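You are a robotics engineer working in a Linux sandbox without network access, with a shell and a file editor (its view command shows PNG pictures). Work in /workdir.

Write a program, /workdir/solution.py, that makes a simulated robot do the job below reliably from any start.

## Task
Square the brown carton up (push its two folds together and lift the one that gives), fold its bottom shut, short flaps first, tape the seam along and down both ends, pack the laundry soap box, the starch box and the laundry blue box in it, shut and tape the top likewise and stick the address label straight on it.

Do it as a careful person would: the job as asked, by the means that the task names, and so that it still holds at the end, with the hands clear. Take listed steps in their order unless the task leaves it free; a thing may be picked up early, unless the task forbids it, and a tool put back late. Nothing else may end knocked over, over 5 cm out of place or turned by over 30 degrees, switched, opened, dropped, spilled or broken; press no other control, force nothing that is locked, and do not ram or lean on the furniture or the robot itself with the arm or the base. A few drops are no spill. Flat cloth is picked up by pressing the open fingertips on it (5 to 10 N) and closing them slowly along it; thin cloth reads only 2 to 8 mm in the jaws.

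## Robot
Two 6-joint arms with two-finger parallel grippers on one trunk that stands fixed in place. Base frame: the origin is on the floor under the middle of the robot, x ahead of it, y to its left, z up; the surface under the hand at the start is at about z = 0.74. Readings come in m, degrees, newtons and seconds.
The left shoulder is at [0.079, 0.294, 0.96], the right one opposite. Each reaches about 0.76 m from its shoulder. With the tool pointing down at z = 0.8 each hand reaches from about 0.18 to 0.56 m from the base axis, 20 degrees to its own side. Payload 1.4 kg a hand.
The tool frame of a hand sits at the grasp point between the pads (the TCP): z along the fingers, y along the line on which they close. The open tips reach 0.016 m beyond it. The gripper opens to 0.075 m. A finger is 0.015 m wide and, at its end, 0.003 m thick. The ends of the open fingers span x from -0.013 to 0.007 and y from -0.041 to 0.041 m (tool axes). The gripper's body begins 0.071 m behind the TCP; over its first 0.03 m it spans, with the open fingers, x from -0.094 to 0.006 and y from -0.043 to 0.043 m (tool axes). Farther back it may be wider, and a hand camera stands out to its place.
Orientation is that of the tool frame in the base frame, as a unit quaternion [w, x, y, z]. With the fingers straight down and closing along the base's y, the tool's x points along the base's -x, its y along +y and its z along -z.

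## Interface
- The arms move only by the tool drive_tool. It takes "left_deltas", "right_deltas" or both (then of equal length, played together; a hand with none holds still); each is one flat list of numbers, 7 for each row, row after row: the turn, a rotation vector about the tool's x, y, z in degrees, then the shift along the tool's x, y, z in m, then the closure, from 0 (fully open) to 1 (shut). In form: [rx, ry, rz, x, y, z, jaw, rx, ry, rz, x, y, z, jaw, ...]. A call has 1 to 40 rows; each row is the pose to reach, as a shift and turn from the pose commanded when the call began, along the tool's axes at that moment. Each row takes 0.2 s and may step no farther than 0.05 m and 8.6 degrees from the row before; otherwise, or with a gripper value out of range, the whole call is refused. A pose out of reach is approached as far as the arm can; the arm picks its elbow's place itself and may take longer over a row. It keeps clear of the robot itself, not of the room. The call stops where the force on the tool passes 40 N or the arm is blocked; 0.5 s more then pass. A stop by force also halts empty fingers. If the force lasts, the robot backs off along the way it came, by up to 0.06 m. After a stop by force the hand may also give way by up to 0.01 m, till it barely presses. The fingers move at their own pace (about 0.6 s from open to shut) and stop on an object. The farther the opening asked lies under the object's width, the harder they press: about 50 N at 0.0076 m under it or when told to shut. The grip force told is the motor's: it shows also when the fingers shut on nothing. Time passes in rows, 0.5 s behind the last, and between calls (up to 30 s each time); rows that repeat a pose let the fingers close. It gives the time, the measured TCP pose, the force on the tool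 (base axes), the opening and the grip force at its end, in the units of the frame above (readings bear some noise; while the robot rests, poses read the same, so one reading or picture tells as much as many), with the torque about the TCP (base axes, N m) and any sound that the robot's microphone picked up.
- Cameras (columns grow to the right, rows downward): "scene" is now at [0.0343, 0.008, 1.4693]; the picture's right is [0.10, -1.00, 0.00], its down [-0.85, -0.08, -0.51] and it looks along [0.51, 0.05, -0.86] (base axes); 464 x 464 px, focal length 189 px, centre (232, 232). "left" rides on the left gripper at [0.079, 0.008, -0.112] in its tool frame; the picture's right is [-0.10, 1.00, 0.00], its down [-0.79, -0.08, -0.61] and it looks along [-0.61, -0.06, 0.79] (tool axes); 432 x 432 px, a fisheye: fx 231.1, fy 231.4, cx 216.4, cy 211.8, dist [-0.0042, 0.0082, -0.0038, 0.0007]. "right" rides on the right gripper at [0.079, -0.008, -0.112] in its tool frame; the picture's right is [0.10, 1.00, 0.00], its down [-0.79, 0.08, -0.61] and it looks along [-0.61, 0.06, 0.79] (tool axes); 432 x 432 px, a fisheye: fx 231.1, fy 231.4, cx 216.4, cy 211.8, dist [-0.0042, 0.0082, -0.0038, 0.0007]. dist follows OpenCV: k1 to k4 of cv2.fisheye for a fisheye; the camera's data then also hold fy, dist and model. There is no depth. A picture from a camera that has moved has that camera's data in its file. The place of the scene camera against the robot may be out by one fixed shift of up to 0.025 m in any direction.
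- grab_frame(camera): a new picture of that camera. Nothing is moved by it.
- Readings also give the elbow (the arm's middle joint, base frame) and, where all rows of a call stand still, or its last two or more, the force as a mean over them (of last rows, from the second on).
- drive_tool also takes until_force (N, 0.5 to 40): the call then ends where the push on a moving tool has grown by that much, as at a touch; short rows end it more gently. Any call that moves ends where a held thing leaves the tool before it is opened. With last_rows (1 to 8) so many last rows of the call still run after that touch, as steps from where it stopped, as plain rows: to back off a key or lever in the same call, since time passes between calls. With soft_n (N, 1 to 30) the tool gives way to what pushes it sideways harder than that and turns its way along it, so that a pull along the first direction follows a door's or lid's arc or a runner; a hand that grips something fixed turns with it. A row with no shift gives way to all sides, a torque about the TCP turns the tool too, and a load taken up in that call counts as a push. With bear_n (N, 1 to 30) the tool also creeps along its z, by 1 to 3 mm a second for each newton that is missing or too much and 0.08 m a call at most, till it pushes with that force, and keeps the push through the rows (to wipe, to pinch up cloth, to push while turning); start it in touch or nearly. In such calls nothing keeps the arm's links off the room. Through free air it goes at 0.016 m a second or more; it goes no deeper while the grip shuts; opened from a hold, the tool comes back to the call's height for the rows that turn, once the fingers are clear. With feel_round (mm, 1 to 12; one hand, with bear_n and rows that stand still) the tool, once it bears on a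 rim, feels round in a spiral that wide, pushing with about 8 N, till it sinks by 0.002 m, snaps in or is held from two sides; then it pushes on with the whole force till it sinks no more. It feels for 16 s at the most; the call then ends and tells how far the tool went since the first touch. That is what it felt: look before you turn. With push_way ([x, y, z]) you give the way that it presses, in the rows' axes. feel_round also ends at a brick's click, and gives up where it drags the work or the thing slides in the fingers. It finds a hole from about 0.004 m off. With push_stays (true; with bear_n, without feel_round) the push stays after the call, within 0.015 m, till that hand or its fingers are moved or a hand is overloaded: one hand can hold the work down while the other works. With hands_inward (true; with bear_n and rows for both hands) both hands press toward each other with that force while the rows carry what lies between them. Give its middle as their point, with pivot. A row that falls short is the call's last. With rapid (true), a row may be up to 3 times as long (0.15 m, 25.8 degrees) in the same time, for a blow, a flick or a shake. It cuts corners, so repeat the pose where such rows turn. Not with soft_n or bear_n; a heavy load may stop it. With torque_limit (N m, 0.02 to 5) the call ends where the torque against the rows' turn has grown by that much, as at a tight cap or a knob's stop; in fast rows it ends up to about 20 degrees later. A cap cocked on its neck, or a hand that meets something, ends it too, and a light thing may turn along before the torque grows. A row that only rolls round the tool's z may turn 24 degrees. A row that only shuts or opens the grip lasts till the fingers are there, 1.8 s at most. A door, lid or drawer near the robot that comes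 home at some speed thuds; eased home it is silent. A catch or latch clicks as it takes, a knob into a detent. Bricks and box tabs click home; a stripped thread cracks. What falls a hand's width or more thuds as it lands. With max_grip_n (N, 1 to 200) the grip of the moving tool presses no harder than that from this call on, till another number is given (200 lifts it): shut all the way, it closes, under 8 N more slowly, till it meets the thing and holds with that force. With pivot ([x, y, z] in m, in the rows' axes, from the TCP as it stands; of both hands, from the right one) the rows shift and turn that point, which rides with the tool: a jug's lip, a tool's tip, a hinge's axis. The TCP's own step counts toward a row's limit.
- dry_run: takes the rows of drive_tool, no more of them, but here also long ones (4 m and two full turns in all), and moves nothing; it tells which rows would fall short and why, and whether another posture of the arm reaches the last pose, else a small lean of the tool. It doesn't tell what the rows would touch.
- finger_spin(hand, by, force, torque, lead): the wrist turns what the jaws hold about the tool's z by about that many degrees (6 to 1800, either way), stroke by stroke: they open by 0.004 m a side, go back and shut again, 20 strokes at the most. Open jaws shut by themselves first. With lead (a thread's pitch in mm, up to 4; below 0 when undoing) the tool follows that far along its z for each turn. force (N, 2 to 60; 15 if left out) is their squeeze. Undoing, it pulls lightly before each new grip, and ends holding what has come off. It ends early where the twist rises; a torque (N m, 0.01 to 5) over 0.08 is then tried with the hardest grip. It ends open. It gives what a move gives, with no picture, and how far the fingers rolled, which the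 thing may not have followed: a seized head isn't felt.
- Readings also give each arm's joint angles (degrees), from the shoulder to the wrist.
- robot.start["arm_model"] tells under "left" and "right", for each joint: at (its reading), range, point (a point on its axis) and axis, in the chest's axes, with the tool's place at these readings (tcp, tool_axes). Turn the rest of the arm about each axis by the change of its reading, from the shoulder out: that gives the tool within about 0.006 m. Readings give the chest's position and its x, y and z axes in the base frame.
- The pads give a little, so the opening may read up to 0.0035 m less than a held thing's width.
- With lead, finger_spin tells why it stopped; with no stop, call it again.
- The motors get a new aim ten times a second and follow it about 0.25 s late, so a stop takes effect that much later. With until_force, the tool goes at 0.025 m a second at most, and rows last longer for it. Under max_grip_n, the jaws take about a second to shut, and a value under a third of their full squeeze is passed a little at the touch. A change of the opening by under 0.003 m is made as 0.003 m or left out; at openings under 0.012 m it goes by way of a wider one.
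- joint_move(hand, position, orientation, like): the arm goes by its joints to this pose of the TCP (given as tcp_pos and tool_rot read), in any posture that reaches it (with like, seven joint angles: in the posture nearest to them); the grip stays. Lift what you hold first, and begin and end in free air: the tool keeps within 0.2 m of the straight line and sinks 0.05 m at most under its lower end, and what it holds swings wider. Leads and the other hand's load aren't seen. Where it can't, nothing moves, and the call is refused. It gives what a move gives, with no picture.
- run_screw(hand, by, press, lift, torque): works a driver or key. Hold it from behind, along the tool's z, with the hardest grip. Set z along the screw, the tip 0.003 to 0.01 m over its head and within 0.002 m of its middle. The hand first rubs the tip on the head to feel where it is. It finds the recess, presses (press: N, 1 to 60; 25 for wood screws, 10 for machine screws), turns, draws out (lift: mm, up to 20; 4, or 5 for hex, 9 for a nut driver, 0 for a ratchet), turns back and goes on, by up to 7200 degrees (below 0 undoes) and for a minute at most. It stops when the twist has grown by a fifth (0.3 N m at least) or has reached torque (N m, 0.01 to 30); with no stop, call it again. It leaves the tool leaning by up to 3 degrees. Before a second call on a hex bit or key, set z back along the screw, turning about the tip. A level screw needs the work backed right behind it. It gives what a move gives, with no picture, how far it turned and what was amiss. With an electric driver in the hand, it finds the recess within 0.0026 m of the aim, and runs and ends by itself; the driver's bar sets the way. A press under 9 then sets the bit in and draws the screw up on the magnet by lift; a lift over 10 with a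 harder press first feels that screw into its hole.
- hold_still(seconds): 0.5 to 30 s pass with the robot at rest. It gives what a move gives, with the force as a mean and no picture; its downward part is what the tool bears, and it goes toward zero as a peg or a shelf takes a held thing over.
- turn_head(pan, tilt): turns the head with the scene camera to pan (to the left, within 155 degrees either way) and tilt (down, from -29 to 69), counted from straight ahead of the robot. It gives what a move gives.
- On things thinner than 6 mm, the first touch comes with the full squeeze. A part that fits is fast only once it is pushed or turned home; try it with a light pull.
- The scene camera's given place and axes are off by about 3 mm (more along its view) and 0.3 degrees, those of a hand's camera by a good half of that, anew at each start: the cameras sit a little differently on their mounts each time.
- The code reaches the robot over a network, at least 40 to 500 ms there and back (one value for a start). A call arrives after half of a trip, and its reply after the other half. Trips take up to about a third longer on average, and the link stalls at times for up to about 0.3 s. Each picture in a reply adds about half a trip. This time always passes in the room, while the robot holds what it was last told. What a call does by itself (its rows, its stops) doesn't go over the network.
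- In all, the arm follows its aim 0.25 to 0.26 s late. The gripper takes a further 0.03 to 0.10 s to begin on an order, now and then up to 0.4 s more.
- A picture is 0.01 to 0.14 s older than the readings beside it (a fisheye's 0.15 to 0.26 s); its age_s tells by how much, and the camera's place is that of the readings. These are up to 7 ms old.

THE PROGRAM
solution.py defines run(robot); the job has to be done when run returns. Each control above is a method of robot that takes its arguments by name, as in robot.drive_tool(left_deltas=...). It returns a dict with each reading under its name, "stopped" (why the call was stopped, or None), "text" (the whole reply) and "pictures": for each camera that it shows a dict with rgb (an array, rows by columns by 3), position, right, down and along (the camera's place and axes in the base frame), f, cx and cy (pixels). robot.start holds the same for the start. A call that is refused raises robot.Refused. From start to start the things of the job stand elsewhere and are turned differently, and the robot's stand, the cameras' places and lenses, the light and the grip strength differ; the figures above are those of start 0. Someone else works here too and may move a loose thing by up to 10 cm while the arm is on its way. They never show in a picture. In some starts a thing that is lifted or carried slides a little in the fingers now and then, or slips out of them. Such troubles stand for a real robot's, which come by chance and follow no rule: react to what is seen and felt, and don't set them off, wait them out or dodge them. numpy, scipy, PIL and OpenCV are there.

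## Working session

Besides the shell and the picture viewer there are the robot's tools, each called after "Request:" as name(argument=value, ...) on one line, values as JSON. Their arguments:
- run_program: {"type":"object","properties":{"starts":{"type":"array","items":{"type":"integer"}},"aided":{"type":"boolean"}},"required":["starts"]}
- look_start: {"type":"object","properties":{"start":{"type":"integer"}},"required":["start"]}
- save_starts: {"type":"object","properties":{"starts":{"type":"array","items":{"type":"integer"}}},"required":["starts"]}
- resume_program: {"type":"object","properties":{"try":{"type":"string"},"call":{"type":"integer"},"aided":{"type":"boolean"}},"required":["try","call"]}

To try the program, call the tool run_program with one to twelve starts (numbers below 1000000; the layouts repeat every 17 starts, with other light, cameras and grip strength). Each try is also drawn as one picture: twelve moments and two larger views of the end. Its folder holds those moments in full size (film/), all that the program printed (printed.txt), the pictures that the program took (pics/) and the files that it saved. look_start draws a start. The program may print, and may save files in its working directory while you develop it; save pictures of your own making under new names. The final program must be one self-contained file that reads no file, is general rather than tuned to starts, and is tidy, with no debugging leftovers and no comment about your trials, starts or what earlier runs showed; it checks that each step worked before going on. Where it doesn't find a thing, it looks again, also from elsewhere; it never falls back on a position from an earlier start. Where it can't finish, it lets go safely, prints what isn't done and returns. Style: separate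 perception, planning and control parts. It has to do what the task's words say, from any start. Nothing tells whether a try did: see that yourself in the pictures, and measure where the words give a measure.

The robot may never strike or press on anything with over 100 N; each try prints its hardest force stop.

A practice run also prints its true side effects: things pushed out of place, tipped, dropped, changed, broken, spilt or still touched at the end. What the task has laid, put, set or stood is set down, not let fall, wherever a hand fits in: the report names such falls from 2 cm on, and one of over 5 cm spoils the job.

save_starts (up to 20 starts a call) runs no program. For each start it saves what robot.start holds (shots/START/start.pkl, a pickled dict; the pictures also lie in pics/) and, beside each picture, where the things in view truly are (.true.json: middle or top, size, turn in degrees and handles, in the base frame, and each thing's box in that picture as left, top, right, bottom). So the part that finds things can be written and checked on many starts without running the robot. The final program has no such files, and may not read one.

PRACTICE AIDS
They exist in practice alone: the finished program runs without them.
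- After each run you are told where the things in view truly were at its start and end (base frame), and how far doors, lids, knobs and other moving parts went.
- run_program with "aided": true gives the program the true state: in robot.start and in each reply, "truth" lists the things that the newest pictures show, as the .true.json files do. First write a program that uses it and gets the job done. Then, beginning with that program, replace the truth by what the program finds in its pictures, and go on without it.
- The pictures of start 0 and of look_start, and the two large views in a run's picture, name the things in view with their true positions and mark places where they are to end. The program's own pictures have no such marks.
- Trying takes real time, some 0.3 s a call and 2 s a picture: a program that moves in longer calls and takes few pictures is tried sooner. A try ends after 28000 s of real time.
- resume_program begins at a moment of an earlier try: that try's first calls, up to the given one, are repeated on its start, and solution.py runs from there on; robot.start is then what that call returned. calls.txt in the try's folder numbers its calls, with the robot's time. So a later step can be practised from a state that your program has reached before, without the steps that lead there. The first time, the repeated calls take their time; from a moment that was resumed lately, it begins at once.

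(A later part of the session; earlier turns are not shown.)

```bash
cd /workdir; ls; wc -l lib/*.py; cat mk.py
```

```text
__pycache__
armerr.pkl
dev.py
ed.py
exp
fake.py
go.sh
lay.py
layouts.py
lg.sh
lib
lib.py
lq.sh
mk.py
mk.sh
mont.py
off.py
off1.py
off2.py
off3.py
off4.py
off5.py
old
p1.py
p2.py
pics
runs
sc.sh
shots
solution.py
sq.sh
src
start0
v
   136 lib/10_geometry.py
   151 lib/20_arm.py
   196 lib/30_things.py
   316 lib/40_perception.py
   115 lib/45_scene.py
   140 lib/50_planning.py
   424 lib/52_moves.py
    76 lib/54_places.py
   132 lib/60_control.py
   468 lib/70_job.py
   104 lib/99_dev.py
  2258 total
#!/usr/bin/env python3
"""mk.py last retry [run:step ...]: dev build"""
import sys,glob,base64,os,py_compile
os.chdir('/workdir'); saved=[]
for a in sys.argv[3:]:
    r,k=a.split(':'); d=glob.glob(f'runs/{r}*')[0]
    _,n,t=[l.split() for l in open(d+'/s/index') if l.split()[0]==k][0]; saved.append((float(t),base64.b64encode(open(f'{d}/s/{k}','rb').read()).decode())); print(d,'call',n)
s=''.join(open(f).read() for f in sorted(glob.glob('lib/[0-8]*.py')))+f'\nFINE,LAST,RETRY,SAVED=[{os.environ.get("FINE","")}],{sys.argv[1]},{sys.argv[2]},{saved!r}\n'+open('lib/99_dev.py').read()+(open(os.environ['EXP']).read() if 'EXP' in os.environ else '')
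open('solution.py','w').write(s); py_compile.compile('solution.py',doraise=True)
```

```bash
cd /workdir; cat lib/70_job.py
```

```text
# ============================================================================
# The job
# ============================================================================

HEAD_POSES = ((-10, 50), (-40, 52), (25, 52), (-10, 66))
OVERBEND = 137   # the carton is pushed so far past square that it springs back to square
FOLD_FORCE = ((2.5, 7), (3.5, 11), (5, 15), (7, 18), (10, 18), (15, 16), (21, 12.5), (30, 9), (45, 8.5))   # the carton's angle and the push
BOX_GRIP = 25

# The way of the gun's roller in the seam's frame: x, z, the gun's lean, and the push along x and z
TAPE_ON = ((0.135, -0.04, 12, 0, 0), (0.128, -0.04, 11, 0, 0), (0.116, -0.04, 10, -4, 0), (0.116, -0.012, 10, -4, 0), (0.114, 0.018, 11, -1, 0),
           (0.102, 0.018, 12, 0, 0), (0.09, 0.016, 13, 0, 0), (0.085, 0.012, 13, 0, -5), (0.07, 0.012, 15, 0, -8), (0.05, 0.012, 17, 0, -10),
           (0.025, 0.012, 19, 0, -10))
TAPE_ALONG = ((0, 0.012, 24, 0, -10), (-0.025, 0.012, 27, 0, -10), (-0.05, 0.012, 30, 0, -10), (-0.075, 0.012, 32, 0, -10), (-0.09, 0.012, 34, 0, -8))
TAPE_DOWN = ((-0.096, 0.012, 42, -2, -4), (-0.098, 0.012, 48, -2, -1), (-0.106, 0.014, 53, -2, 0), (-0.118, 0.012, 56, -2, 0), (-0.122, 0, 57, -1, -1),
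             (-0.12, -0.008, 57, 0, -2), (-0.116, -0.01, 57, 3, -2), (-0.116, -0.025, 56, 4, -2), (-0.116, -0.04, 55, 4, -2), (-0.116, -0.055, 53, 4, -2))
TAPE_CUT = ((-0.116, -0.06, 48, 4, -1), (-0.117, -0.06, 42, 5, 0), (-0.12, -0.06, 36, 6, 0), (-0.123, -0.06, 30, 6, 0))


class Job:
    def __init__(self, robot):
        self.scene = Scene(robot.start)
        self.hands = Hands(robot, self.scene)
        self.gun_home = self.gun_rest = self.work_pose = None

    # ---- Looking ----

    def park(self, *arms):
        for arm in arms:
            pose = Pose((0.12, 0.52 * arm.side, 1.0), pointing(60 * arm.side, 0))
            if arm.pose.gap(pose)[0] > 0.04:
                self.hands.travel(arm, pose)

    def survey(self, wanted):
        """Finds the things afresh with the arms out of the way, turning the head if some are not seen."""
        scene = self.scene
        self.park(*sorted(scene.arms, key=lambda arm: -arm.side * arm.pose.p[1]))
        for turns, (pan, tilt) in enumerate(HEAD_POSES):
            self.hands.call("turn_head", pan=pan, tilt=tilt)
            wanted = scene.discover(self.hands.picture(), wanted)
            if not wanted:
                break
        if turns:
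            self.hands.call("turn_head", pan=HEAD_POSES[0][0], tilt=HEAD_POSES[0][1])
        missing = [thing.name for thing in wanted if thing is not scene.leaflet]
        if missing:
            raise Failed("can't find the " + " and the ".join(missing))

    def sight(self, thing, arm=None, doubt=0.005):
        """Looks at a thing through an arm's camera or the scene camera, and makes sure that it is where it should be."""
        if not thing.holder:
            self.scene.belief.loosen(thing, RESTING * doubt)
        count, share = self.hands.look(arm)[thing]
        if count < 10 or share < 0.45:
            raise Failed(f"the {thing.name} is not where it should be")

    # ---- Taking and putting ----

    def take(self, arm, thing, grip, width, force):
        hands = self.hands
        hands.travel(arm, (thing.pose * grip).backed(0.07), min(width + 0.03, FULL_OPENING))
        self.sight(thing, arm, 0.012)
        hands.move(arm, (thing.pose * grip).backed(0.035), speed=0.12)
        self.sight(thing, arm)
        hands.settle({arm: (thing.pose * grip).backed(0.03)}, 0.003)
        hands.move(arm, thing.pose * grip)
        hands.settle({arm: thing.pose * grip}, 0.003)
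        hands.grip(arm, 0, force)
        if abs(arm.opening - width) > 0.005:
            raise Failed(f"the hand has not got hold of the {thing.name}")
        self.scene.hold(thing, arm)
        hands.move(arm, arm.pose.shifted(0.06 * Z))
        self.sight(thing, arm)

    def lower(self, thing, pose, clearance):
        """Sets a held thing down at `pose` from above, and lets go of it."""
        arm, hands = thing.holder, self.hands
        grip = thing.local.inv()
        hands.move(arm, pose.shifted(0.012 * Z) * grip)
        hands.settle({arm: pose.shifted(0.012 * Z) * grip}, 0.003)
        hands.move(arm, Stop(pose * grip, loads=[(-(thing.weight + 1) * Z, pose.p)]), speed=0.04)
        self.scene.put(thing, pose, 0.005)
        hands.grip(arm, arm.opening + clearance)
        hands.move(arm, (pose * grip).backed(0.07), speed=0.12)

    def set_down(self, thing, pose):
        arm = thing.holder
        self.hands.travel(arm, pose.shifted(0.05 * Z) * thing.local.inv())
        self.sight(thing, arm)
        self.lower(thing, pose, 0.025)
        self.sight(thing, arm)

    def feel_table(self, poses, level):
        """Sets shut fingertips on the table below {arm: pose}; returns how far over `level` each seems to stand there."""
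        def height(pose):
            return pose(TIP_CORNERS)[:, 2].min() - level

        poses = {arm: pose.shifted(-height(pose) * Z) for arm, pose in poses.items()}
        self.hands.settle({arm: pose.shifted(0.005 * Z) for arm, pose in poses.items()}, 0.002)
        for arm, pose in poses.items():
            self.hands.touch(arm, pose.shifted(-0.007 * Z))
        heights = {arm: np.clip(height(arm.pose), -0.004, 0.004) for arm in poses}
        self.hands.follow({arm: [pose.shifted((heights[arm] + 0.006) * Z)] for arm, pose in poses.items()})
        return heights

    def pinch_flap(self, arm):
        if self.hands.jaw[arm] > 0:
            self.hands.grip(arm, 0)
        if not 0.0012 < arm.opening < 0.008:
            raise Failed("the hand has not got hold of the flap")

    def move_gun(self, goals):
        gun = self.scene.gun
        choice = plan_gun_move(self.scene, goals)
        grip, goal = choice.plan
        self.take(choice.arm, gun, grip, HANDLE.size[1], FULL_GRIP)
        self.set_down(gun, goal)

    # ---- The steps ----

    def find_things(self):
        self.survey(list(self.scene.marks))

    def ready_gun(self):
        """The gun goes to a place beside the work, turned so that it can be taken the right way round for taping."""
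        self.gun_home = self.gun_home or self.scene.gun.pose
        self.move_gun(gun_rests(self.scene))
        self.gun_rest = self.scene.gun.pose

    def square(self):
        scene, hands, carton = self.scene, self.hands, self.scene.carton
        left, right = scene.arms
        *choices, shift = plan_squaring(scene, OVERBEND)
        at, ground = {choice.arm: choice.plan for choice in choices}, {}

        def stop(arm, angle, force, up=0.0, down=0.0):
            """The left finger stays low till the carton gives; the right one closes the gap to it."""
            low = at[left](angle, 0.002, ground[left] + np.interp(angle, (15, 28, 75, 90), (0.0005, 0.009, 0.009, 0.003)))
            high = at[right](angle, -0.006, ground[right] + up)
            way = unit(low[1] - high[1])
            if arm is left:
                return Stop(low[0], loads=[(-min(force, 18) * way * (1, 1, 0) - force / 4 * (angle < 12) * Z, low[1])])
            return Stop(high[0], loads=[(force * way - down * Z, high[1])])

        def push(*stages):
            hands.follow({arm: [stop(arm, *stage) for stage in stages] for arm in scene.arms}, speed=0.06, spin=15)
            return norm(left.pose(TIP) - right.pose(TIP))

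        for arm in scene.arms:
            hands.travel(arm, at[arm](FLAT, 0.015, 0.045)[0], 0)
            self.sight(carton, arm, 0.012)
        for effort, up in ((1.0, 0.003), (1.15, 0.005), (1.25, 0.0015)):
            hands.follow({arm: [at[arm](FLAT, 0.012, 0.012)[0]] for arm in scene.arms})
            for arm in scene.arms:
                self.sight(carton, arm, 0.003)
            ground = self.feel_table({arm: at[arm](FLAT, 0.012)[0] for arm in scene.arms}, carton.pose.p[2] - carton.height)
            hands.settle({left: at[left](FLAT, 0.004, ground[left] + 0.003)[0], right: at[right](FLAT, 0.006, ground[right] + up)[0]}, 0.0012)
            span = push((FLAT, 0, up), (FLAT, 4, up))
            SPY.say('touch', ground[left], ground[right], span, *(1000 * (arm.pose(TIP) - at[arm](FLAT)[0](TIP)) @ carton.pose.R for arm in scene.arms))  # DEV
            stages = [(angle, effort * force, up) for angle, force in FOLD_FORCE]
            push(*stages[:5])
            if span - push(*stages[5:]) > 0.012:
                break
            push((20, 5, up), (FLAT, 5, up + 0.004), (FLAT, 0, up + 0.004))
            hands.follow({arm: [at[arm](FLAT, 0.008, 0.012)[0]] for arm in scene.arms})
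        else:
            raise Failed("the carton doesn't open")
        push((60, 8.5), (75, 8), (85, 6), (90, 5))

        def bend(angle, down):
            return stop(right, angle, max(0, 3 - abs(angle - 92) / 10), 0, down)

        hands.move(right, bend(92, 8), speed=0.05, spin=12)
        hands.move(left, at[left](90, 0.02, 0.01)[0], at[left](90, 0.04, 0.04)[0])
        bends = [bend(angle, np.interp(angle, (100, 140), (8, 4))) for angle in np.linspace(100, OVERBEND, 6)]
        returns = [bend(angle, 2) for angle in np.linspace(OVERBEND - 10, 95, 5)]
        returns += [at[right](88, -0.002)[0], at[right](80, 0.04, 0.03)[0]]
        scene.put(carton, carton.pose * Pose(shift + 0.005 * X), 0.008)
        scene.expect(SQUARE, 92, 4)
        self.park(left)
        hands.move(right, *bends, speed=0.07, spin=12)
        hands.move(right, *returns, speed=0.07, spin=12)
        scene.expect(SQUARE, 80, 7)
        self.sight(carton, None, 0.01)
        if abs(carton.square - 90) > 22:
            raise Failed("the carton is not square")

    def stand_up(self, end):
        """Stands the lying carton up at the place of work, with that end up."""
        scene, hands, carton = self.scene, self.hands, self.scene.carton
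        choice = plan_work_place(scene, end, plan_turn)
        arm, turn, wall = choice.arm, choice.plan, upper_wall(carton)
        self.park(*(other for other in scene.arms if other is not arm))
        hands.travel(arm, turn.entry(-0.02)[0], FULL_OPENING)
        self.sight(carton, arm, 0.012)
        hands.settle({arm: turn.entry(-0.015)[0]}, 0.004)
        hands.move(arm, turn.entry(0.04)[0])
        hands.move(arm, Stop(turn.entry(0.04)[1], 0.02), speed=0.04)
        self.pinch_flap(arm)
        self.work_pose = turn.goal
        hands.move(arm, *turn.poses[:-1], speed=0.1)
        hands.move(arm, turn.poses[-1], speed=0.04)
        scene.put(carton, turn.goal, 0.012)
        scene.expect(carton.slot(end, wall), -5, 6)
        scene.expect(SQUARE, carton.square, 8 if end == BOTTOM else 0.5)
        hands.grip(arm, 0.03)
        hands.move(arm, turn.poses[-1].backed(0.06), speed=0.12)
        self.park(arm)
        self.sight(carton)

    def fold_short(self, end, wall):
        scene, hands, carton = self.scene, self.hands, self.scene.carton
        choice = plan_stroke(scene, end, wall)
        arm, at = choice.arm, choice.plan
        self.park(*(other for other in scene.arms if other is not arm))
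        angles = [angle for angle in STROKE[:None if end == BOTTOM else -2] if angle > carton.angle(end, wall) - 15]
        hands.travel(arm, at(angles[0])[0].shifted(0.025 * Z), 0)
        self.sight(carton, arm, 0.01)
        hands.settle({arm: at(angles[0])[0].shifted(0.015 * Z)}, 0.003)
        hands.move(arm, *(Stop(pose, loads=[load]) for pose, load in map(at, angles)), speed=0.06, spin=20)
        hands.move(arm, *(at(angle)[0].shifted(up * Z) for angle, up in ((90, 0.005), (60, 0.02), (50, 0.06))), speed=0.1)
        scene.expect(carton.slot(end, wall), 70, 10)
        scene.reshape(np.clip(carton.square, 87, 93), 3 if end == BOTTOM else 0.5)
        self.sight(carton, arm, 0.015)
        if carton.angle(end, wall) < 55:
            raise Failed("a short flap has not stayed folded")

    def take_flap(self, at, end, wall):
        """The left hand pinches a long flap; returns the flap's angle."""
        hands, carton, left = self.hands, self.scene.carton, self.scene.left
        hands.travel(left, at(carton.angle(end, wall)).backed(0.05), 0.04)
        self.sight(carton, left, 0.01)
        angle = carton.angle(end, wall)
        hands.settle({left: at(angle).backed(0.035)}, 0.003)
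        hands.move(left, at(angle))
        hands.settle({left: at(angle)}, 0.002)
        self.pinch_flap(left)
        return angle

    def bend_flap(self, at, end, wall, angles, down):
        """The pinching hand folds a long flap, and presses down so that the carton doesn't tip."""
        carton, stops = self.scene.carton, []
        for angle in angles:
            flap = carton.pose * carton.flap(end, wall, angle)
            force = flap.y * crease_moment(wall, angle) / 0.056
            stops.append(Stop(at(angle), loads=[(force, flap(0.056 * Z)), (-force, flap.p), (-down * (0.1 + angle / 80) * Z, (flap.p + at(angle).p) / 2)]))
        self.hands.move(self.scene.left, *stops, spin=25)
        self.pinch_flap(self.scene.left)
        self.scene.expect(carton.slot(end, wall), angles[-1], 3)

    def fold_long(self, end):
        """The first long flap is folded over the held short ones and then held down while the second is folded."""
        scene, hands, carton = self.scene, self.hands, self.scene.carton
        left, right = scene.arms
        first, second = long_walls(carton)
        first_pinch, second_pinch, holding, pressing = plan_long_flaps(scene, end)

        def pressed(angle):
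            pose, point = pressing.plan(angle)
            return Stop(pose, loads=[(-crease_moment(first, angle) / (0.05 * sin(angle)) * Z, point)])

        self.park(right)
        at = first_pinch.plan
        start = self.take_flap(at, end, first)
        if start < HALF_SHUT - 10:
            hands.travel(right, holding.plan(0.09), FULL_OPENING)
            self.sight(carton, right)
            hands.move(right, holding.plan(0.04))
            hands.settle({right: holding.plan(0.035)}, 0.002)
            hands.move(right, *(Stop(holding.plan(up), loads=[(-force * Z, holding.plan(up)(TIP))]) for up, force in ((0.015, 3), (0, 9))), speed=0.05)
            self.bend_flap(at, end, first, np.linspace(start, HALF_SHUT, 4)[1:], 4)
            hands.move(right, holding.plan(0.02), holding.plan(0.09))
        self.bend_flap(at, end, first, [PRESSABLE], 4)
        for wall in SHORT_WALLS:
            scene.expect(carton.slot(end, wall), 87, 3)
        hands.travel(right, pressing.plan(PRESSABLE, 0.03)[0], 0)
        self.sight(carton, right)
        hands.settle({right: pressing.plan(PRESSABLE, 0.015)[0]}, 0.003)
        hands.follow({left: [at(PRESSABLE), Stop(at(PRESSABLE), 0.02)], right: [pressed(PRESSABLE)] * 2}, speed=0.05)
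        hands.move(left, at(PRESSABLE).backed(0.05), speed=0.12)
        hands.move(right, *map(pressed, (68, 78, 88)), speed=0.06)
        scene.expect(carton.slot(end, first), 88, 3)
        at = second_pinch.plan
        start = self.take_flap(at, end, second)
        self.bend_flap(at, end, second, [*np.linspace(start, second_pinch.values["last"], 6)[1:], 60, HALF_SHUT], 2)
        hands.move(right, *(pressing.plan(angle, up)[0] for angle, up in ((75, 0), (55, 0.003), (HALF_SHUT, 0.04))))
        way = [carton.pose.toward(self.work_pose, t) * carton.pose.inv() * at(HALF_SHUT) for t in (0.25, 0.5, 0.75, 1)]
        hands.move(left, *way, spin=20)
        hands.grip(left, 0.02)
        hands.move(left, way[-1].backed(0.05), speed=0.12)
        scene.put(carton, self.work_pose, 0.006)
        for wall, angle in ((first, 43), (second, 37)):
            scene.expect(carton.slot(end, wall), angle, 7)
        self.sight(carton, left)
        if min(carton.angle(end, wall) for wall in LONG_WALLS) < 22:
            raise Failed("a long flap has not stayed folded")

    def press_seam(self, end):
        scene, hands, carton = self.scene, self.hands, self.scene.carton
        left, at = scene.left, plan_pincer(scene, end).plan
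        hands.travel(left, at(0, 0.035)[0], FULL_OPENING)
        self.sight(carton, left, 0.01)
        hands.settle({left: at(0, 0.02)[0]}, 0.002)
        stops = []
        for progress in np.linspace(0, 1, 6):
            pose, point, opening = at(progress)
            stops.append(Stop(pose, opening, [(-24 * progress * Z, point)]))
        hands.move(left, *stops, speed=0.04)
        for wall in range(4):
            scene.expect(carton.slot(end, wall), 90, 2)
        scene.reshape(90, 1)
        hands.look(left)

    def roll(self, end, way, fix):
        """Takes the gun's roller along a way. `fix` is the shift that keeps it on that way where it doesn't press."""
        scene, hands, gun = self.scene, self.hands, self.scene.gun
        for x, z, lean, *push in way:
            seam, force = seam_of(scene.carton, end), vec(push[0], 0, push[1])
            pose = gun_at(seam, x, z, lean).shifted(seam.R @ fix)
            hands.move(scene.right, Stop(pose * gun.local.inv(), loads=[(seam.R @ force, pose(ROLLER))]), speed=0.04, spin=20)
            if "snap" in hands.heard:
                return True
            hands.look(scene.right)
            error = vec(x, 0, z) - seam_of(scene.carton, end).inv()(gun.pose(ROLLER))
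            fix[:] = np.clip(fix + 0.6 * error * (np.abs(force) < 2.5), -0.02, 0.02)
            SPY.roller((x, z, lean), scene, end, fix)  # DEV
        return False

    def tape(self, end):
        scene, hands, carton, gun = self.scene, self.hands, self.scene.carton, self.scene.gun
        left, right = scene.arms
        self.take(right, gun, TAPING_GRIP, HANDLE.size[1], FULL_GRIP)
        self.press_seam(end)
        hands.travel(right, gun_at(seam_of(carton, end), *GUN_KEYS[0]).shifted(0.02 * seam_of(carton, end).x) * gun.local.inv())
        self.sight(gun, right)
        fix = np.zeros(3)
        self.roll(end, TAPE_ON, fix)
        hands.move(left, left.pose.shifted(0.03 * Z), left.pose.shifted(0.03 * Z).backed(0.04))
        anchor = plan_anchor(scene, end).plan
        hands.travel(left, anchor.shifted(0.03 * Z), 0)
        hands.move(left, anchor, Stop(anchor, loads=[(-14 * Z, anchor(TIP))]), speed=0.04)
        cut = self.roll(end, TAPE_ALONG + TAPE_DOWN + TAPE_CUT, fix)
        away = gun.pose.shifted(-0.03 * seam_of(carton, end).x)
        hands.move(right, away * gun.local.inv(), away.shifted(0.1 * Z) * gun.local.inv())
        hands.move(left, anchor.shifted(0.05 * Z))
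        self.park(left)
        self.set_down(gun, self.gun_rest)
        if not cut:
            raise Failed("the tape has not been cut")
        for wall in LONG_WALLS:
            scene.expect(carton.slot(end, wall), 87, 10)
        self.sight(carton, None, 0.01)
        if min(carton.angle(end, wall) for wall in LONG_WALLS) < 75:
            raise Failed("the tape doesn't hold the flaps")
        for wall in range(4):
            scene.expect(carton.slot(end, wall), 90, 0.3)

    def lay_over(self):
        """Lays the carton with its taped bottom up on a side."""
        scene, hands, carton = self.scene, self.hands, self.scene.carton
        way, choices = plan_squeeze(scene)
        at = {choice.arm: choice.plan for choice in choices}
        for arm in scene.arms:
            hands.travel(arm, at[arm](way[0], 0.03), SQUEEZE_OPENING)
            self.sight(carton, arm, 0.008)
        way[0] = carton.pose
        hands.settle({arm: at[arm](way[0], 0.012) for arm in at}, 0.002)

        def held(arm, pose):
            tip = at[arm](pose)(TIP)
            return Stop(at[arm](pose), loads=[(7 * unit(at[arm](pose, -0.01)(TIP) - tip) + 0.4 * Z, tip)])

        hands.follow({arm: [at[arm](way[0]), held(arm, way[0])] for arm in at}, speed=0.04)
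        hands.follow({arm: [held(arm, pose) for pose in way[1:-1]] for arm in at}, spin=25)
        hands.follow({arm: [held(arm, way[-1]), at[arm](way[-1]), at[arm](way[-1], 0.03)] for arm in at}, speed=0.05)
        scene.put(carton, way[-1], 0.012)
        self.park(*scene.arms)
        self.sight(carton)

    def hand_on(self, box):
        choice = plan_handing_on(self.scene, box)
        self.park(*(other for other in self.scene.arms if other is not choice.arm))
        self.take(choice.arm, box, choice.plan.grip, choice.plan.width, BOX_GRIP)
        self.set_down(box, choice.plan.goal())

    def pack(self, box):
        scene, hands, carton = self.scene, self.hands, self.scene.carton
        choice = plan_packing(scene, box, box.pose, scene.arms)
        if choice.cost > 22:
            self.hand_on(box)
            choice = need(plan_packing(scene, box, box.pose, scene.arms), f"pack the {box.name}")
        arm, carry = choice.arm, choice.plan

        def at(t):
            return carry.above().toward(carry.goal(), t) * grip

        self.park(*(other for other in scene.arms if other is not arm))
        self.take(arm, box, carry.grip, carry.width, BOX_GRIP)
        hands.travel(arm, carry.above() * box.local.inv())
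        self.sight(carton, arm, 0.01)
        grip = box.local.inv()
        hands.move(arm, at(0.25), at(0.5), speed=0.1)
        self.sight(box, arm)
        grip = box.local.inv()
        hands.settle({arm: at(0.5)}, 0.002)
        hands.move(arm, at(0.75), at(1), speed=0.06)
        hands.grip(arm, arm.opening + 0.008)
        scene.put(box, Pose((*box.pose.p[:2], TABLE_Z + 2 * CARD + box.height), rot(Z, yaw_of(box.pose.x))), 0.005)
        hands.move(arm, *map(at, (0.75, 0.5, 0.25, 0)), speed=0.12)
        hands.look(arm)
        box.found = False

    def stick_label(self):
        scene, hands, carton, feeder = self.scene, self.hands, self.scene.carton, self.scene.feeder
        left, right = scene.arms
        grip = plan_label(scene).plan

        def taking(*shift):
            return feeder.pose * LABEL.pose * Pose(shift) * grip

        def laying(*shift):
            return label_place(carton) * Pose(shift) * grip

        self.park(right)
        hands.travel(left, taking(0, -0.04, 0), 0.026)
        self.sight(feeder, left, 0.012)
        hands.settle({left: taking(0, -0.025, 0)}, 0.002)
        self.sight(feeder, left, 0.002)
        hands.move(left, taking(0, 0, 0), speed=0.04)
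        hands.settle({left: taking(0, 0, 0)}, 0.0015)
        hands.grip(left, 0)
        hands.move(left, *(taking(0, y, z) for y, z in ((-0.005, 0.01), (-0.02, 0.03), (-0.05, 0.06), (-0.03, 0.14))), speed=0.03)
        hands.look(left)
        hands.travel(left, laying(0, 0.008, 0.08))
        self.sight(carton, left, 0.008)
        hands.settle({left: laying(0, 0.008, 0.07)}, 0.0015)
        hands.move(left, *(laying(0, y, z) for y, z in ((0.007, 0.045), (0.003, 0.025), (0, 0.01), (0, 0))), speed=0.03)
        spots = [(cost, label_place(carton)(vec(0, y, 0))) for cost, y in ranked(1.0, 0.025, 0.04, 0.01)]
        press = plan_touch(scene, right, spots, left.body()).plan
        hands.travel(right, press.shifted(0.03 * Z), 0)
        hands.move(right, press, Stop(press, loads=[(-7 * Z, press(TIP))]), speed=0.04)
        hands.move(left, Stop(laying(0, 0, 0.004), 0.014), speed=0.01)
        hands.move(left, laying(0, -0.03, 0.004), laying(0, -0.05, 0.05), speed=0.04)
        self.park(left)
        dabs = []
        for x, y in ((0, 0), (-0.022, -0.04), (0.022, -0.04), (0.022, 0.04), (-0.022, 0.04)):
            dab = tip_on(label_place(carton)(vec(x, y, 0)), press.R)
            dabs += [dab.shifted(0.02 * Z), Stop(dab, loads=[(-6 * Z, dab(TIP))]), dab.shifted(0.02 * Z)]
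        hands.move(right, press.shifted(0.02 * Z), *dabs)
        hands.move(right, right.pose.shifted(0.06 * Z))
        hands.look(right)

    def put_gun_back(self):
        self.move_gun([(0, self.gun_home)])
        self.park(*self.scene.arms)

    def steps(self):
        def shutting(end, name):
            return [*((f"fold a short flap of the {name}", partial(self.fold_short, end, wall)) for wall in SHORT_WALLS),
                    (f"fold the long flaps of the {name}", partial(self.fold_long, end)), (f"tape the {name}", partial(self.tape, end))]

        return [("find the things", self.find_things), ("get the tape gun ready", self.ready_gun), ("square the carton up", self.square),
                ("stand the carton bottom up", partial(self.stand_up, BOTTOM)), *shutting(BOTTOM, "bottom"),
                ("lay the carton over", self.lay_over), ("stand the carton top up", partial(self.stand_up, TOP)),
                *((f"pack the {box.name}", partial(self.pack, box)) for box in self.scene.boxes), *shutting(TOP, "top"),
                ("stick the label on", self.stick_label), ("put the tape gun back", self.put_gun_back)]
```

Request:
resume_program(try="072_start0", call=67, aided=true)

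```text
start 0: the program ran to its end; ended at 195 s after 31 calls; force stops 0; side effects: none; picture: runs/074_start0/film.png
truly, at the start (base frame, m): brown carton middle [0.445, -0.088, 0.742], turned -88.0 degrees; laundry soap box middle [0.358, 0.17, 0.755], turned -145.0 degrees; brown carton inside top [0.403, -0.09, 0.813], turned -88.0 degrees; starch box middle [0.535, 0.088, 0.758], turned -168.0 degrees; laundry blue box middle [0.346, 0.267, 0.757], turned 44.0 degrees; address label middle [0.499, 0.217, 0.815], turned -71.0 degrees; brown carton left bottom flap middle [0.364, -0.061, 0.748], turned to 0.0 degrees (shut 90.0, open 0.0); label feeder middle [0.523, 0.225, 0.777], turned -71.0 degrees; brown carton front bottom flap middle [0.361, -0.092, 0.742], turned to 0.0 degrees (shut 90.0, open 0.0); brown carton left wall middle [0.444, -0.058, 0.748], turned to 2.0 degrees (shut 90.0, open 0.0); brown carton back bottom flap middle [0.366, -0.231, 0.751], turned to 0.0 degrees (shut 90.0, open 0.0); brown carton back wall middle [0.45, -0.228, 0.751], turned to 178.0 degrees (shut 90.0, open 0.0); brown carton left top flap middle [0.524, -0.055, 0.748], turned to 0.0 degrees (shut 90.0, open 0.0); brown carton front top flap middle [0.529, -0.085, 0.742], turned to 0.0 degrees (shut 90.0, open 0.0); brown carton back top flap middle [0.534, -0.225, 0.751], turned to 0.0 degrees (shut 90.0, open 0.0)
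truly, at the end (base frame, m): brown carton middle [0.282, -0.22, 0.859], turned -56.0 degrees; laundry soap box middle [0.358, 0.17, 0.755], turned -145.0 degrees; brown carton inside top [0.341, -0.179, 0.901], turned -56.0 degrees; starch box middle [0.535, 0.088, 0.758], turned -168.0 degrees; laundry blue box middle [0.346, 0.267, 0.757], turned 44.0 degrees; address label middle [0.499, 0.217, 0.815], turned -71.0 degrees; brown carton back bottom flap middle [0.39, -0.153, 0.939], turned to 27.8 degrees (shut 90.0, open 0.0); brown carton left bottom flap middle [0.304, -0.127, 0.91], turned to 79.6 degrees (shut 90.0, open 0.0); brown carton front bottom flap middle [0.281, -0.22, 0.943], turned to -1.5 degrees (shut 90.0, open 0.0); brown carton right bottom flap middle [0.381, -0.236, 0.905], turned to 87.7 degrees (shut 90.0, open 0.0); brown carton back wall middle [0.404, -0.143, 0.859], turned to 92.3 degrees (shut 90.0, open 0.0); brown carton right wall middle [0.4, -0.266, 0.859], turned to 87.7 degrees (shut 90.0, open 0.0); brown carton left wall middle [0.286, -0.097, 0.859], turned to 87.7 degrees (shut 90.0, open 0.0); brown carton back top flap middle [0.403, -0.144, 0.775], turned to 1.0 degrees (shut 90.0, open 0.0); brown carton right top flap middle [0.4, -0.266, 0.779], turned to -0.0 degrees (shut 90.0, open 0.0); brown carton left top flap middle [0.286, -0.097, 0.779], turned to 0.0 degrees (shut 90.0, open 0.0)
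truly, parts that move: brown carton left bottom flap turns from 90 (shut) to 0 (open) degrees: 0 at the start, 0 to 96.3 on the way, 79.6 at the end; brown carton front bottom flap turns from 90 (shut) to 0 (open) degrees: 0 at the start, -1.5 to 0 on the way, -1.5 at the end; brown carton left wall turns from 90 (shut) to 0 (open) degrees: 2 at the start, 2 to 87.7 on the way, 87.7 at the end; brown carton back bottom flap turns from 90 (shut) to 0 (open) degrees: 0 at the start, -6.2 to 56.8 on the way, 27.8 at the end; brown carton back wall turns from 90 (shut) to 0 (open) degrees: 178 at the start, 92.3 to 178 on the way, 92.3 at the end; brown carton left top flap turns from 90 (shut) to 0 (open) degrees: 0 at the start, 0 to 0 on the way, 0 at the end; brown carton front top flap turns from 90 (shut) to 0 (open) degrees: 0 at the start, 0 to 1 on the way, 1 at the end; brown carton back top flap turns from 90 (shut) to 0 (open) degrees: 0 at the start, 0 to 1.3 on the way, 1 at the end
FAILED 6 fold the long flaps of the bottom the hand has not got hold of the flap
```

```bash
cd /workdir; cat lib/60_control.py lib/99_dev.py; cat sq.sh
```

```text
# ============================================================================
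# Control
# ============================================================================

ROW_TIME, MAX_ROWS = 0.2, 40
FULL_GRIP = 200
MAX_TRIM = vec(0.8, 1.2, 1.2, 4, 3, 3)
Stop = namedtuple("Stop", "pose opening loads", defaults=(None, ()))


class Hands:
    """Takes the hands through true poses, allowing for their soft joints, and takes the pictures."""

    def __init__(self, robot, scene):
        self.robot, self.scene = robot, scene
        self.aim = {arm: arm.reading for arm in scene.arms}   # the commanded pose
        self.jaw = {arm: arm.opening for arm in scene.arms}
        self.trim = {arm: np.zeros(6) for arm in scene.arms}   # by how much the joints come to rest short of the command
        self.give = {arm: np.zeros(6) for arm in scene.arms}   # the part of the command that bears loads
        self.heard = ""

    def call(self, name, **arguments):
        try:
            reply = getattr(self.robot, name)(**arguments)
        except self.robot.Refused as refusal:
            raise Failed(f"{name} was refused: {refusal}") from refusal
        if "left_tcp_pos" in reply:
            self.scene.read(reply)
        self.heard = " ".join(re.findall(r"heard: (.*)", reply["text"]))
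        return reply

    def picture(self, arm=None):
        camera = arm.name if arm else "scene"
        return View(self.call("grab_frame", camera=camera)["pictures"][camera])

    def look(self, arm=None):
        return self.scene.absorb(self.picture(arm), arm)

    def wait(self, seconds):
        self.call("hold_still", seconds=seconds)

    def play(self, rows, **options):
        """Plays rows {arm: [(commanded pose, opening), ...]}."""
        for first in range(0, len(next(iter(rows.values()))), MAX_ROWS):
            deltas = {}
            for arm, steps in rows.items():
                back, steps = self.aim[arm].inv(), steps[first:first + MAX_ROWS]
                table = [(*rotvec(back.R @ pose.R), *back(pose.p), np.clip(1 - opening / FULL_OPENING, 0, 1)) for pose, opening in steps]
                deltas[arm.name + "_deltas"] = np.round(table, 5).ravel().tolist()
            reply = self.call("drive_tool", **deltas, **options)
            short = any(float(shift) > 0.008 or float(turn) > 4 for shift, turn in re.findall(r"short by ([\d.]+) m and ([\d.]+) deg", reply["text"]))
            for arm, steps in rows.items():
                self.aim[arm], self.jaw[arm] = steps[first:first + MAX_ROWS][-1]
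                if reply["stopped"] or short:
                    self.aim[arm], self.trim[arm], self.give[arm] = arm.reading, np.zeros(6), np.zeros(6)
            if reply["stopped"] and "until_force" in options:
                return
            if reply["stopped"] or short:
                raise Failed(f"a move was stopped: {reply['stopped'] or 'out of reach'}")

    def command(self, arm, stop):
        """The joints to command for a stop."""
        joints = arm.solve(arm.eased(stop.pose))[0]
        weights = [(thing.weight * Z, stop.pose(thing.local.p)) for thing in self.scene.held_by(arm)]
        self.give[arm] = arm.give(joints, [*stop.loads, *weights])
        return np.clip(joints + self.give[arm] + self.trim[arm], JOINT_LOW + 0.5, JOINT_HIGH - 0.5)

    def follow(self, paths, speed=0.08, spin=30.0, **options):
        """Moves hands together along {arm: [pose or Stop, ...]}, in straight pieces."""
        rows = {arm: [(self.aim[arm], self.jaw[arm])] for arm in paths}
        for stops in zip(*paths.values()):
            stops = {arm: stop if isinstance(stop, Stop) else Stop(stop) for arm, stop in zip(paths, stops)}
            goals = {arm: arm.reading_at(self.command(arm, stop)) for arm, stop in stops.items()}
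            shift, turn = np.max([rows[arm][-1][0].gap(goals[arm]) for arm in paths], axis=0)
            count = max(1, math.ceil(max(shift / speed, turn / spin) / ROW_TIME))
            for arm, stop in stops.items():
                pose, opening = rows[arm][-1]
                change = 0.0 if stop.opening is None else stop.opening - opening
                rows[arm] += [(pose.toward(goals[arm], t), opening + t * change) for t in np.arange(1, count + 1) / count]
        self.play({arm: steps[1:] + steps[-1:] for arm, steps in rows.items()}, **options)

    def move(self, arm, *stops, **options):
        self.follow({arm: stops}, **options)

    def touch(self, arm, pose):
        """Creeps toward a pose till the hand meets something."""
        trim = self.trim[arm]
        self.move(arm, pose, speed=0.006, until_force=8)
        self.trim[arm] = trim

    def grip(self, arm, opening, force=FULL_GRIP):
        self.play({arm: [(self.aim[arm], opening)]}, max_grip_n=force)

    def rest(self, arm):
        """In free air: learns by how much the arm has stopped short."""
        self.trim[arm] = np.clip(arm.joints_read(self.aim[arm]) - arm.joints - self.give[arm], -MAX_TRIM, MAX_TRIM)

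    def settle(self, poses, tolerance=0.0015):
        """In free air: brings the hands' fingertips to {arm: pose} exactly."""
        for _ in range(3):
            for arm in poses:
                self.rest(arm)
            paths = {arm: [pose] for arm, pose in poses.items() if norm(arm.pose(TIP) - pose(TIP)) > tolerance}
            if not paths:
                return
            self.follow(paths)

    def travel(self, arm, pose, opening=None, without=()):
        """Takes a hand to a pose through free air."""
        opening = self.jaw[arm] if opening is None else opening
        loads = [carried(thing.local, thing.balls()) for thing in self.scene.held_by(arm)]
        hand = np.vstack([hand_balls(arm.opening), *(loads or [hand_balls(opening)])])
        room = Room.of(self.scene, arm, without)
        goal, margin = arm.solve(arm.eased(pose))

        def gap_at(joints):
            return room.gap(arm.balls(joints, hand))

        way = margin > 0 and gap_at(goal) > -0.012 and find_way([arm.joints, *escapes(arm, arm.pose)], [goal, *escapes(arm, pose)], gap_at)
        if not way:
            raise Failed(f"the {arm.name} hand finds no clear way")
        postures = np.vstack([way[0], *(joint_line(a, b, 2.0)[1:] for a, b in zip(way, way[1:]))])
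        postures += np.linspace(arm.joints_read(self.aim[arm]) - way[0], self.command(arm, Stop(pose)) - goal, len(postures))
        poses = [arm.reading_at(joints) for joints in postures]
        elapsed = np.cumsum([0] + [max(np.divide(a.gap(b), (0.23, 40))) + 1e-6 for a, b in zip(poses, poses[1:])])
        progress = np.linspace(0, 1, 2 + int(elapsed[-1] / ROW_TIME))[1:]
        postures = np.column_stack([np.interp(progress * elapsed[-1], elapsed, column) for column in postures.T])
        rows = [(arm.reading_at(joints), self.jaw[arm] + t * (opening - self.jaw[arm])) for joints, t in zip(postures, progress)]
        self.play({arm: rows + rows[-1:]})
        self.rest(arm)


# ---- development only ----
import pickle, time, os, io, base64, zlib, traceback
np.set_printoptions(precision=3, suppress=True, linewidth=200)
def freeze(o):
    class P(pickle.Pickler):
        def persistent_id(s, o):
            if isinstance(o, Spy): return '@robot'
            if isinstance(o, type) and globals().get(o.__name__) is o and o.__module__ == Pose.__module__: return o.__name__
    b = io.BytesIO(); P(b, 2).dump(o); return zlib.compress(b.getvalue())
def thaw(b, robot=None):
    u = pickle.Unpickler(io.BytesIO(zlib.decompress(b))); u.persistent_load = lambda n: robot if n == '@robot' else globals()[n]
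    return u.load()
def r_(v, k=0): return ' '.join(f'{x:.{k}f}' for x in np.ravel(v))
class Spy:
    def __init__(s, robot):
        s.r, s.start, s.Refused, s.n, s.job = robot, robot.start, robot.Refused, 0, None
        s.truth = {}; s.seen = {}; s.note(robot.start); s.f = open('log.txt', 'w'); s.t0 = time.time(); s.time = 0; s.was = ()
        for d in 'ks': os.makedirs(d, exist_ok=True)
    def note(s, rep):
        if rep.get('truth'): s.seen = {t['name']: t for t in rep['truth']}; s.truth.update(s.seen)
    def __getattr__(s, name):
        def call(**kw):
            s.n += 1; rep = getattr(s.r, name)(**kw); s.note(rep); s.time = rep.get('time_s', s.time)
            if name == 'grab_frame':
                c = kw['camera']; s.pic = dict(rep['pictures'][c]); s.camera = c; return rep
            line = f"{s.n} t{s.time:.0f} {name[:5]} " + ' '.join(f"{k[0].upper()}{len(v) // 7}" if k.endswith('deltas') else f'{k}={v}' for k, v in kw.items())
            for h in ('left', 'right'):
                if h + '_deltas' in kw: line += f" {h[0].upper()}[{r_(rep[h + '_tcp_pos'], 3)} F {r_(rep[h + '_force'])} o{rep[h + '_opening'] * 1000:.1f}]"
            known = ('time_s', 'left_', 'right_', 'chest', 'head pan', 'left joints allow', 'right joints allow', 'taken', 'stops so far')
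            extra = [l for l in rep.get('text', '').split('\n') if not l.startswith(known)]
            a = s.angles(); a, s.was = ' '.join(x for x in a.split('|') if x not in s.was), a.split('|')
            s.f.write(line + ' ' + a + (' !! ' + ' | '.join(extra) if extra else '') + '\n'); s.f.flush(); return rep
        return call
    def say(s, *a): s.f.write(f'{s.n} # ' + ' '.join(str(x) for x in a) + '\n'); s.f.flush()
    def roller(s, aim, scene, end, fix):
        T = s.truth; F = seam_of(scene.carton, end); G = scene.gun.pose; t, c = T['blue tape gun'], T['brown carton']
        def res(w):
            R = from_rotvec(w) @ G.R
            return np.r_[(R @ vec(-0.0928, -0.017, 0) - np.subtract(t['handles'][0], t['centre'])) * 1000, np.degrees(np.arccos(R[2, 2])) - t['tilt'], 0.15 * w]
        from scipy.optimize import least_squares
        w = least_squares(res, np.zeros(3)).x; P = Pose(t['centre'], from_rotvec(w) @ G.R)
        W = scene.carton.pose * scene.carton.wall(FRONT)[0]; E = F.shifted(c['centre'] - W.p).turned(rot(Z, wrap(c['yaw'] - yaw_of(W.x), 180)), vec(*c['centre']))
        g = E.R.T @ P.R
        s.say('roll', r_(np.multiply(aim, (1000, 1000, 1))), '| bel', r_(F.inv()(G(ROLLER)) * 1000), '| true', r_(E.inv()(P(ROLLER)) * 1000), 'L', r_(np.degrees(np.arcsin(g[0, 0]))), 'ax', r_(np.degrees(g[::2, 2])), '| fix', r_(fix * 1000),
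              'grip', r_(rotvec(scene.gun.local.R @ TAPING_GRIP.R)))
    def angles(s):
        T = s.truth
        if 'brown carton' not in T: return ''
        g = lambda n: f"{T[n]['now']:.0f}" if n in T else '?'
        fl = lambda e: ','.join(g(f'brown carton {w} {e} flap') for w in ('left', 'back', 'right', 'front')); t = T['brown carton']
        return f"sq{g('brown carton left wall')}|B{fl('bottom')}|T{fl('top')}|@{r_(t['centre'], 3)} y{t['yaw']:.0f} t{t['tilt']:.0f}".replace('-0,', '0,').replace(',-0', ',0')
def spy_on(S):
    absorb, play = Scene.absorb, Hands.play
    def absorbing(scene, view, arm=None):
        pickle.dump(dict(S.pic, truth=list(S.seen.values()), scene=freeze(scene)), open(f'k/{S.n:03d}_{S.camera}.pkl', 'wb'))
        t = time.time(); seen = absorb(scene, view, arm); out = []
        for th, (n, share) in seen.items():
            T = S.seen.get({'tape gun': 'blue tape gun', 'carton': 'brown carton'}.get(th.name, th.name)); p = th.pose * th.wall(FRONT)[0] if th is scene.carton else th.pose
            if n >= 10 and (share < 0.5 or th.holder or th is scene.carton or np.linalg.norm(p.p - view.pose.p) < 0.26): out.append(f"{th.name.split()[-1 if 'box' not in th.name else -2]} {n}/{share:.2f}" + (f" [{r_((p.p - T['centre']) * 1000)}]" if T else ''))
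        S.f.write(f"{S.n} look {S.camera} {' '.join(out)} A {r_(scene.carton.values[6:]).replace('-0', '0')}\n")
        im = cv2.resize(np.uint8(view.rgb), None, fx=1.5, fy=1.5, interpolation=cv2.INTER_CUBIC); o = getattr(view, 'outline', None)
        if o is not None:
            for p, m, b in zip(view.project(o.points([t.blocks() for t in o.things])), view.matched, o.border):
                cv2.circle(im, tuple(int(v * 16) for v in (p + 0.5) * 1.5 - 0.5), 14, ((0, 255, 255) if b else (255, 255, 0)) if m > 0.5 else (255, 0, 0) if b else (255, 0, 255), -1, cv2.LINE_AA, 4)
        cv2.imwrite(f'k/{S.n:03d}.jpg', im[..., ::-1]); return seen
    def playing(hands, rows, **options):
        before = {arm: arm.joints for arm in rows}; play(hands, rows, **options)
        for arm, steps in rows.items():
            J = [arm.joints_read(p) for p, _ in steps[-6:]]
            open('lag.txt', 'a').write(f"{S.n} {arm.side} {r_(arm.joints, 2)} {r_(J[-1] - arm.joints, 2)} {r_(J[-1] - J[0], 2)} {r_(hands.give[arm], 2)}\n")
    Scene.absorb, Hands.play = absorbing, playing
    for name in [n for n in globals() if n.startswith('plan_')]:
        def told(*a, f=globals()[name], name=name, **k):
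            top = not S.busy; S.busy = True; t = time.time()
            try: r = f(*a, **k)
            finally: S.busy = not top
            cs = [r] if isinstance(r, Choice) else [c for x in r for c in (x if isinstance(x, list) else [x]) if isinstance(c, Choice)]
            if top and name == 'plan_work_place': S.say('goal', r.plan.goal.p, round(yaw_of(r.plan.goal.x)))
            if top: S.say(name, *[f"{c.arm and c.arm.name} c{c.cost:.1f} " + ' '.join(f'{k}={v:.3g}' for k, v in (c.values or {}).items() if np.isscalar(v)) for c in cs], f'({time.time() - t:.0f}s)')
            return r
        globals()[name] = told
def run(robot):
    S = Spy(robot); S.busy = False; first = 0; st = robot.start
    if SAVED and st['time_s'] > 1:
        off = lambda s: abs(s[3] - st['time_s']) / 1000 + sum(norm(a.reading.p - st[a.name + '_tcp_pos']) for a in s[2].scene.arms)
        best = min(((*thaw(base64.b64decode(b), S), t) for t, b in SAVED), key=off); S.n, first, job, _ = best; S.say('state off', round(off(best), 4))
    else: job = Job(S)
    spy_on(S); globals()['SPY'] = S
    if 'experiment' in globals():
        try: return experiment(job)
        except Exception as e: return S.say('FAILED', repr(e), traceback.format_exc())
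    for index, (name, step) in list(enumerate(job.steps()))[first:LAST + 1]:
        open(f's/{index}', 'wb').write(freeze((S.n, index, job))); open('s/index', 'a').write(f'{index} {S.n} {S.time:.1f}\n')
        S.say('=====', index, name, f'real {time.time() - S.t0:.0f}')
        globals()['MAX_ROWS'] = 3 if index in FINE else 40
        try: job.attempt(step) if RETRY else step()
        except Exception as e:
            S.say('FAILED', repr(e), traceback.format_exc() if not isinstance(e, Failed) else ''); print('FAILED', index, name, e)
            for c in ('scene', 'left', 'right'): cv2.imwrite(f'k/end_{c}.jpg', np.asarray(S.grab_frame(camera=c)['pictures'][c]['rgb'])[..., ::-1])
            return
    open(f's/{index + 1}', 'wb').write(freeze((S.n, index + 1, job))); open('s/index', 'a').write(f'{index + 1} {S.n} {S.time:.1f}\n')
    S.say('===== end', f'real {time.time() - S.t0:.0f}'); print('done', index)
#!/bin/bash
# sq.sh run step [regex]: compact log of one step
sed -n "/===== $2 /,/===== $(($2+1)) /p" runs/$1*/log.txt | grep -v "${3:-zzz}" | sed -E 's/ t[0-9]+ drive//; s/ o0\.0//g; s/0\.([0-9]{3})/\1/g; s/ max_grip_n=200//; s/ A [-0-9 ]*$/&/' | cut -c1-${W:-150}
```

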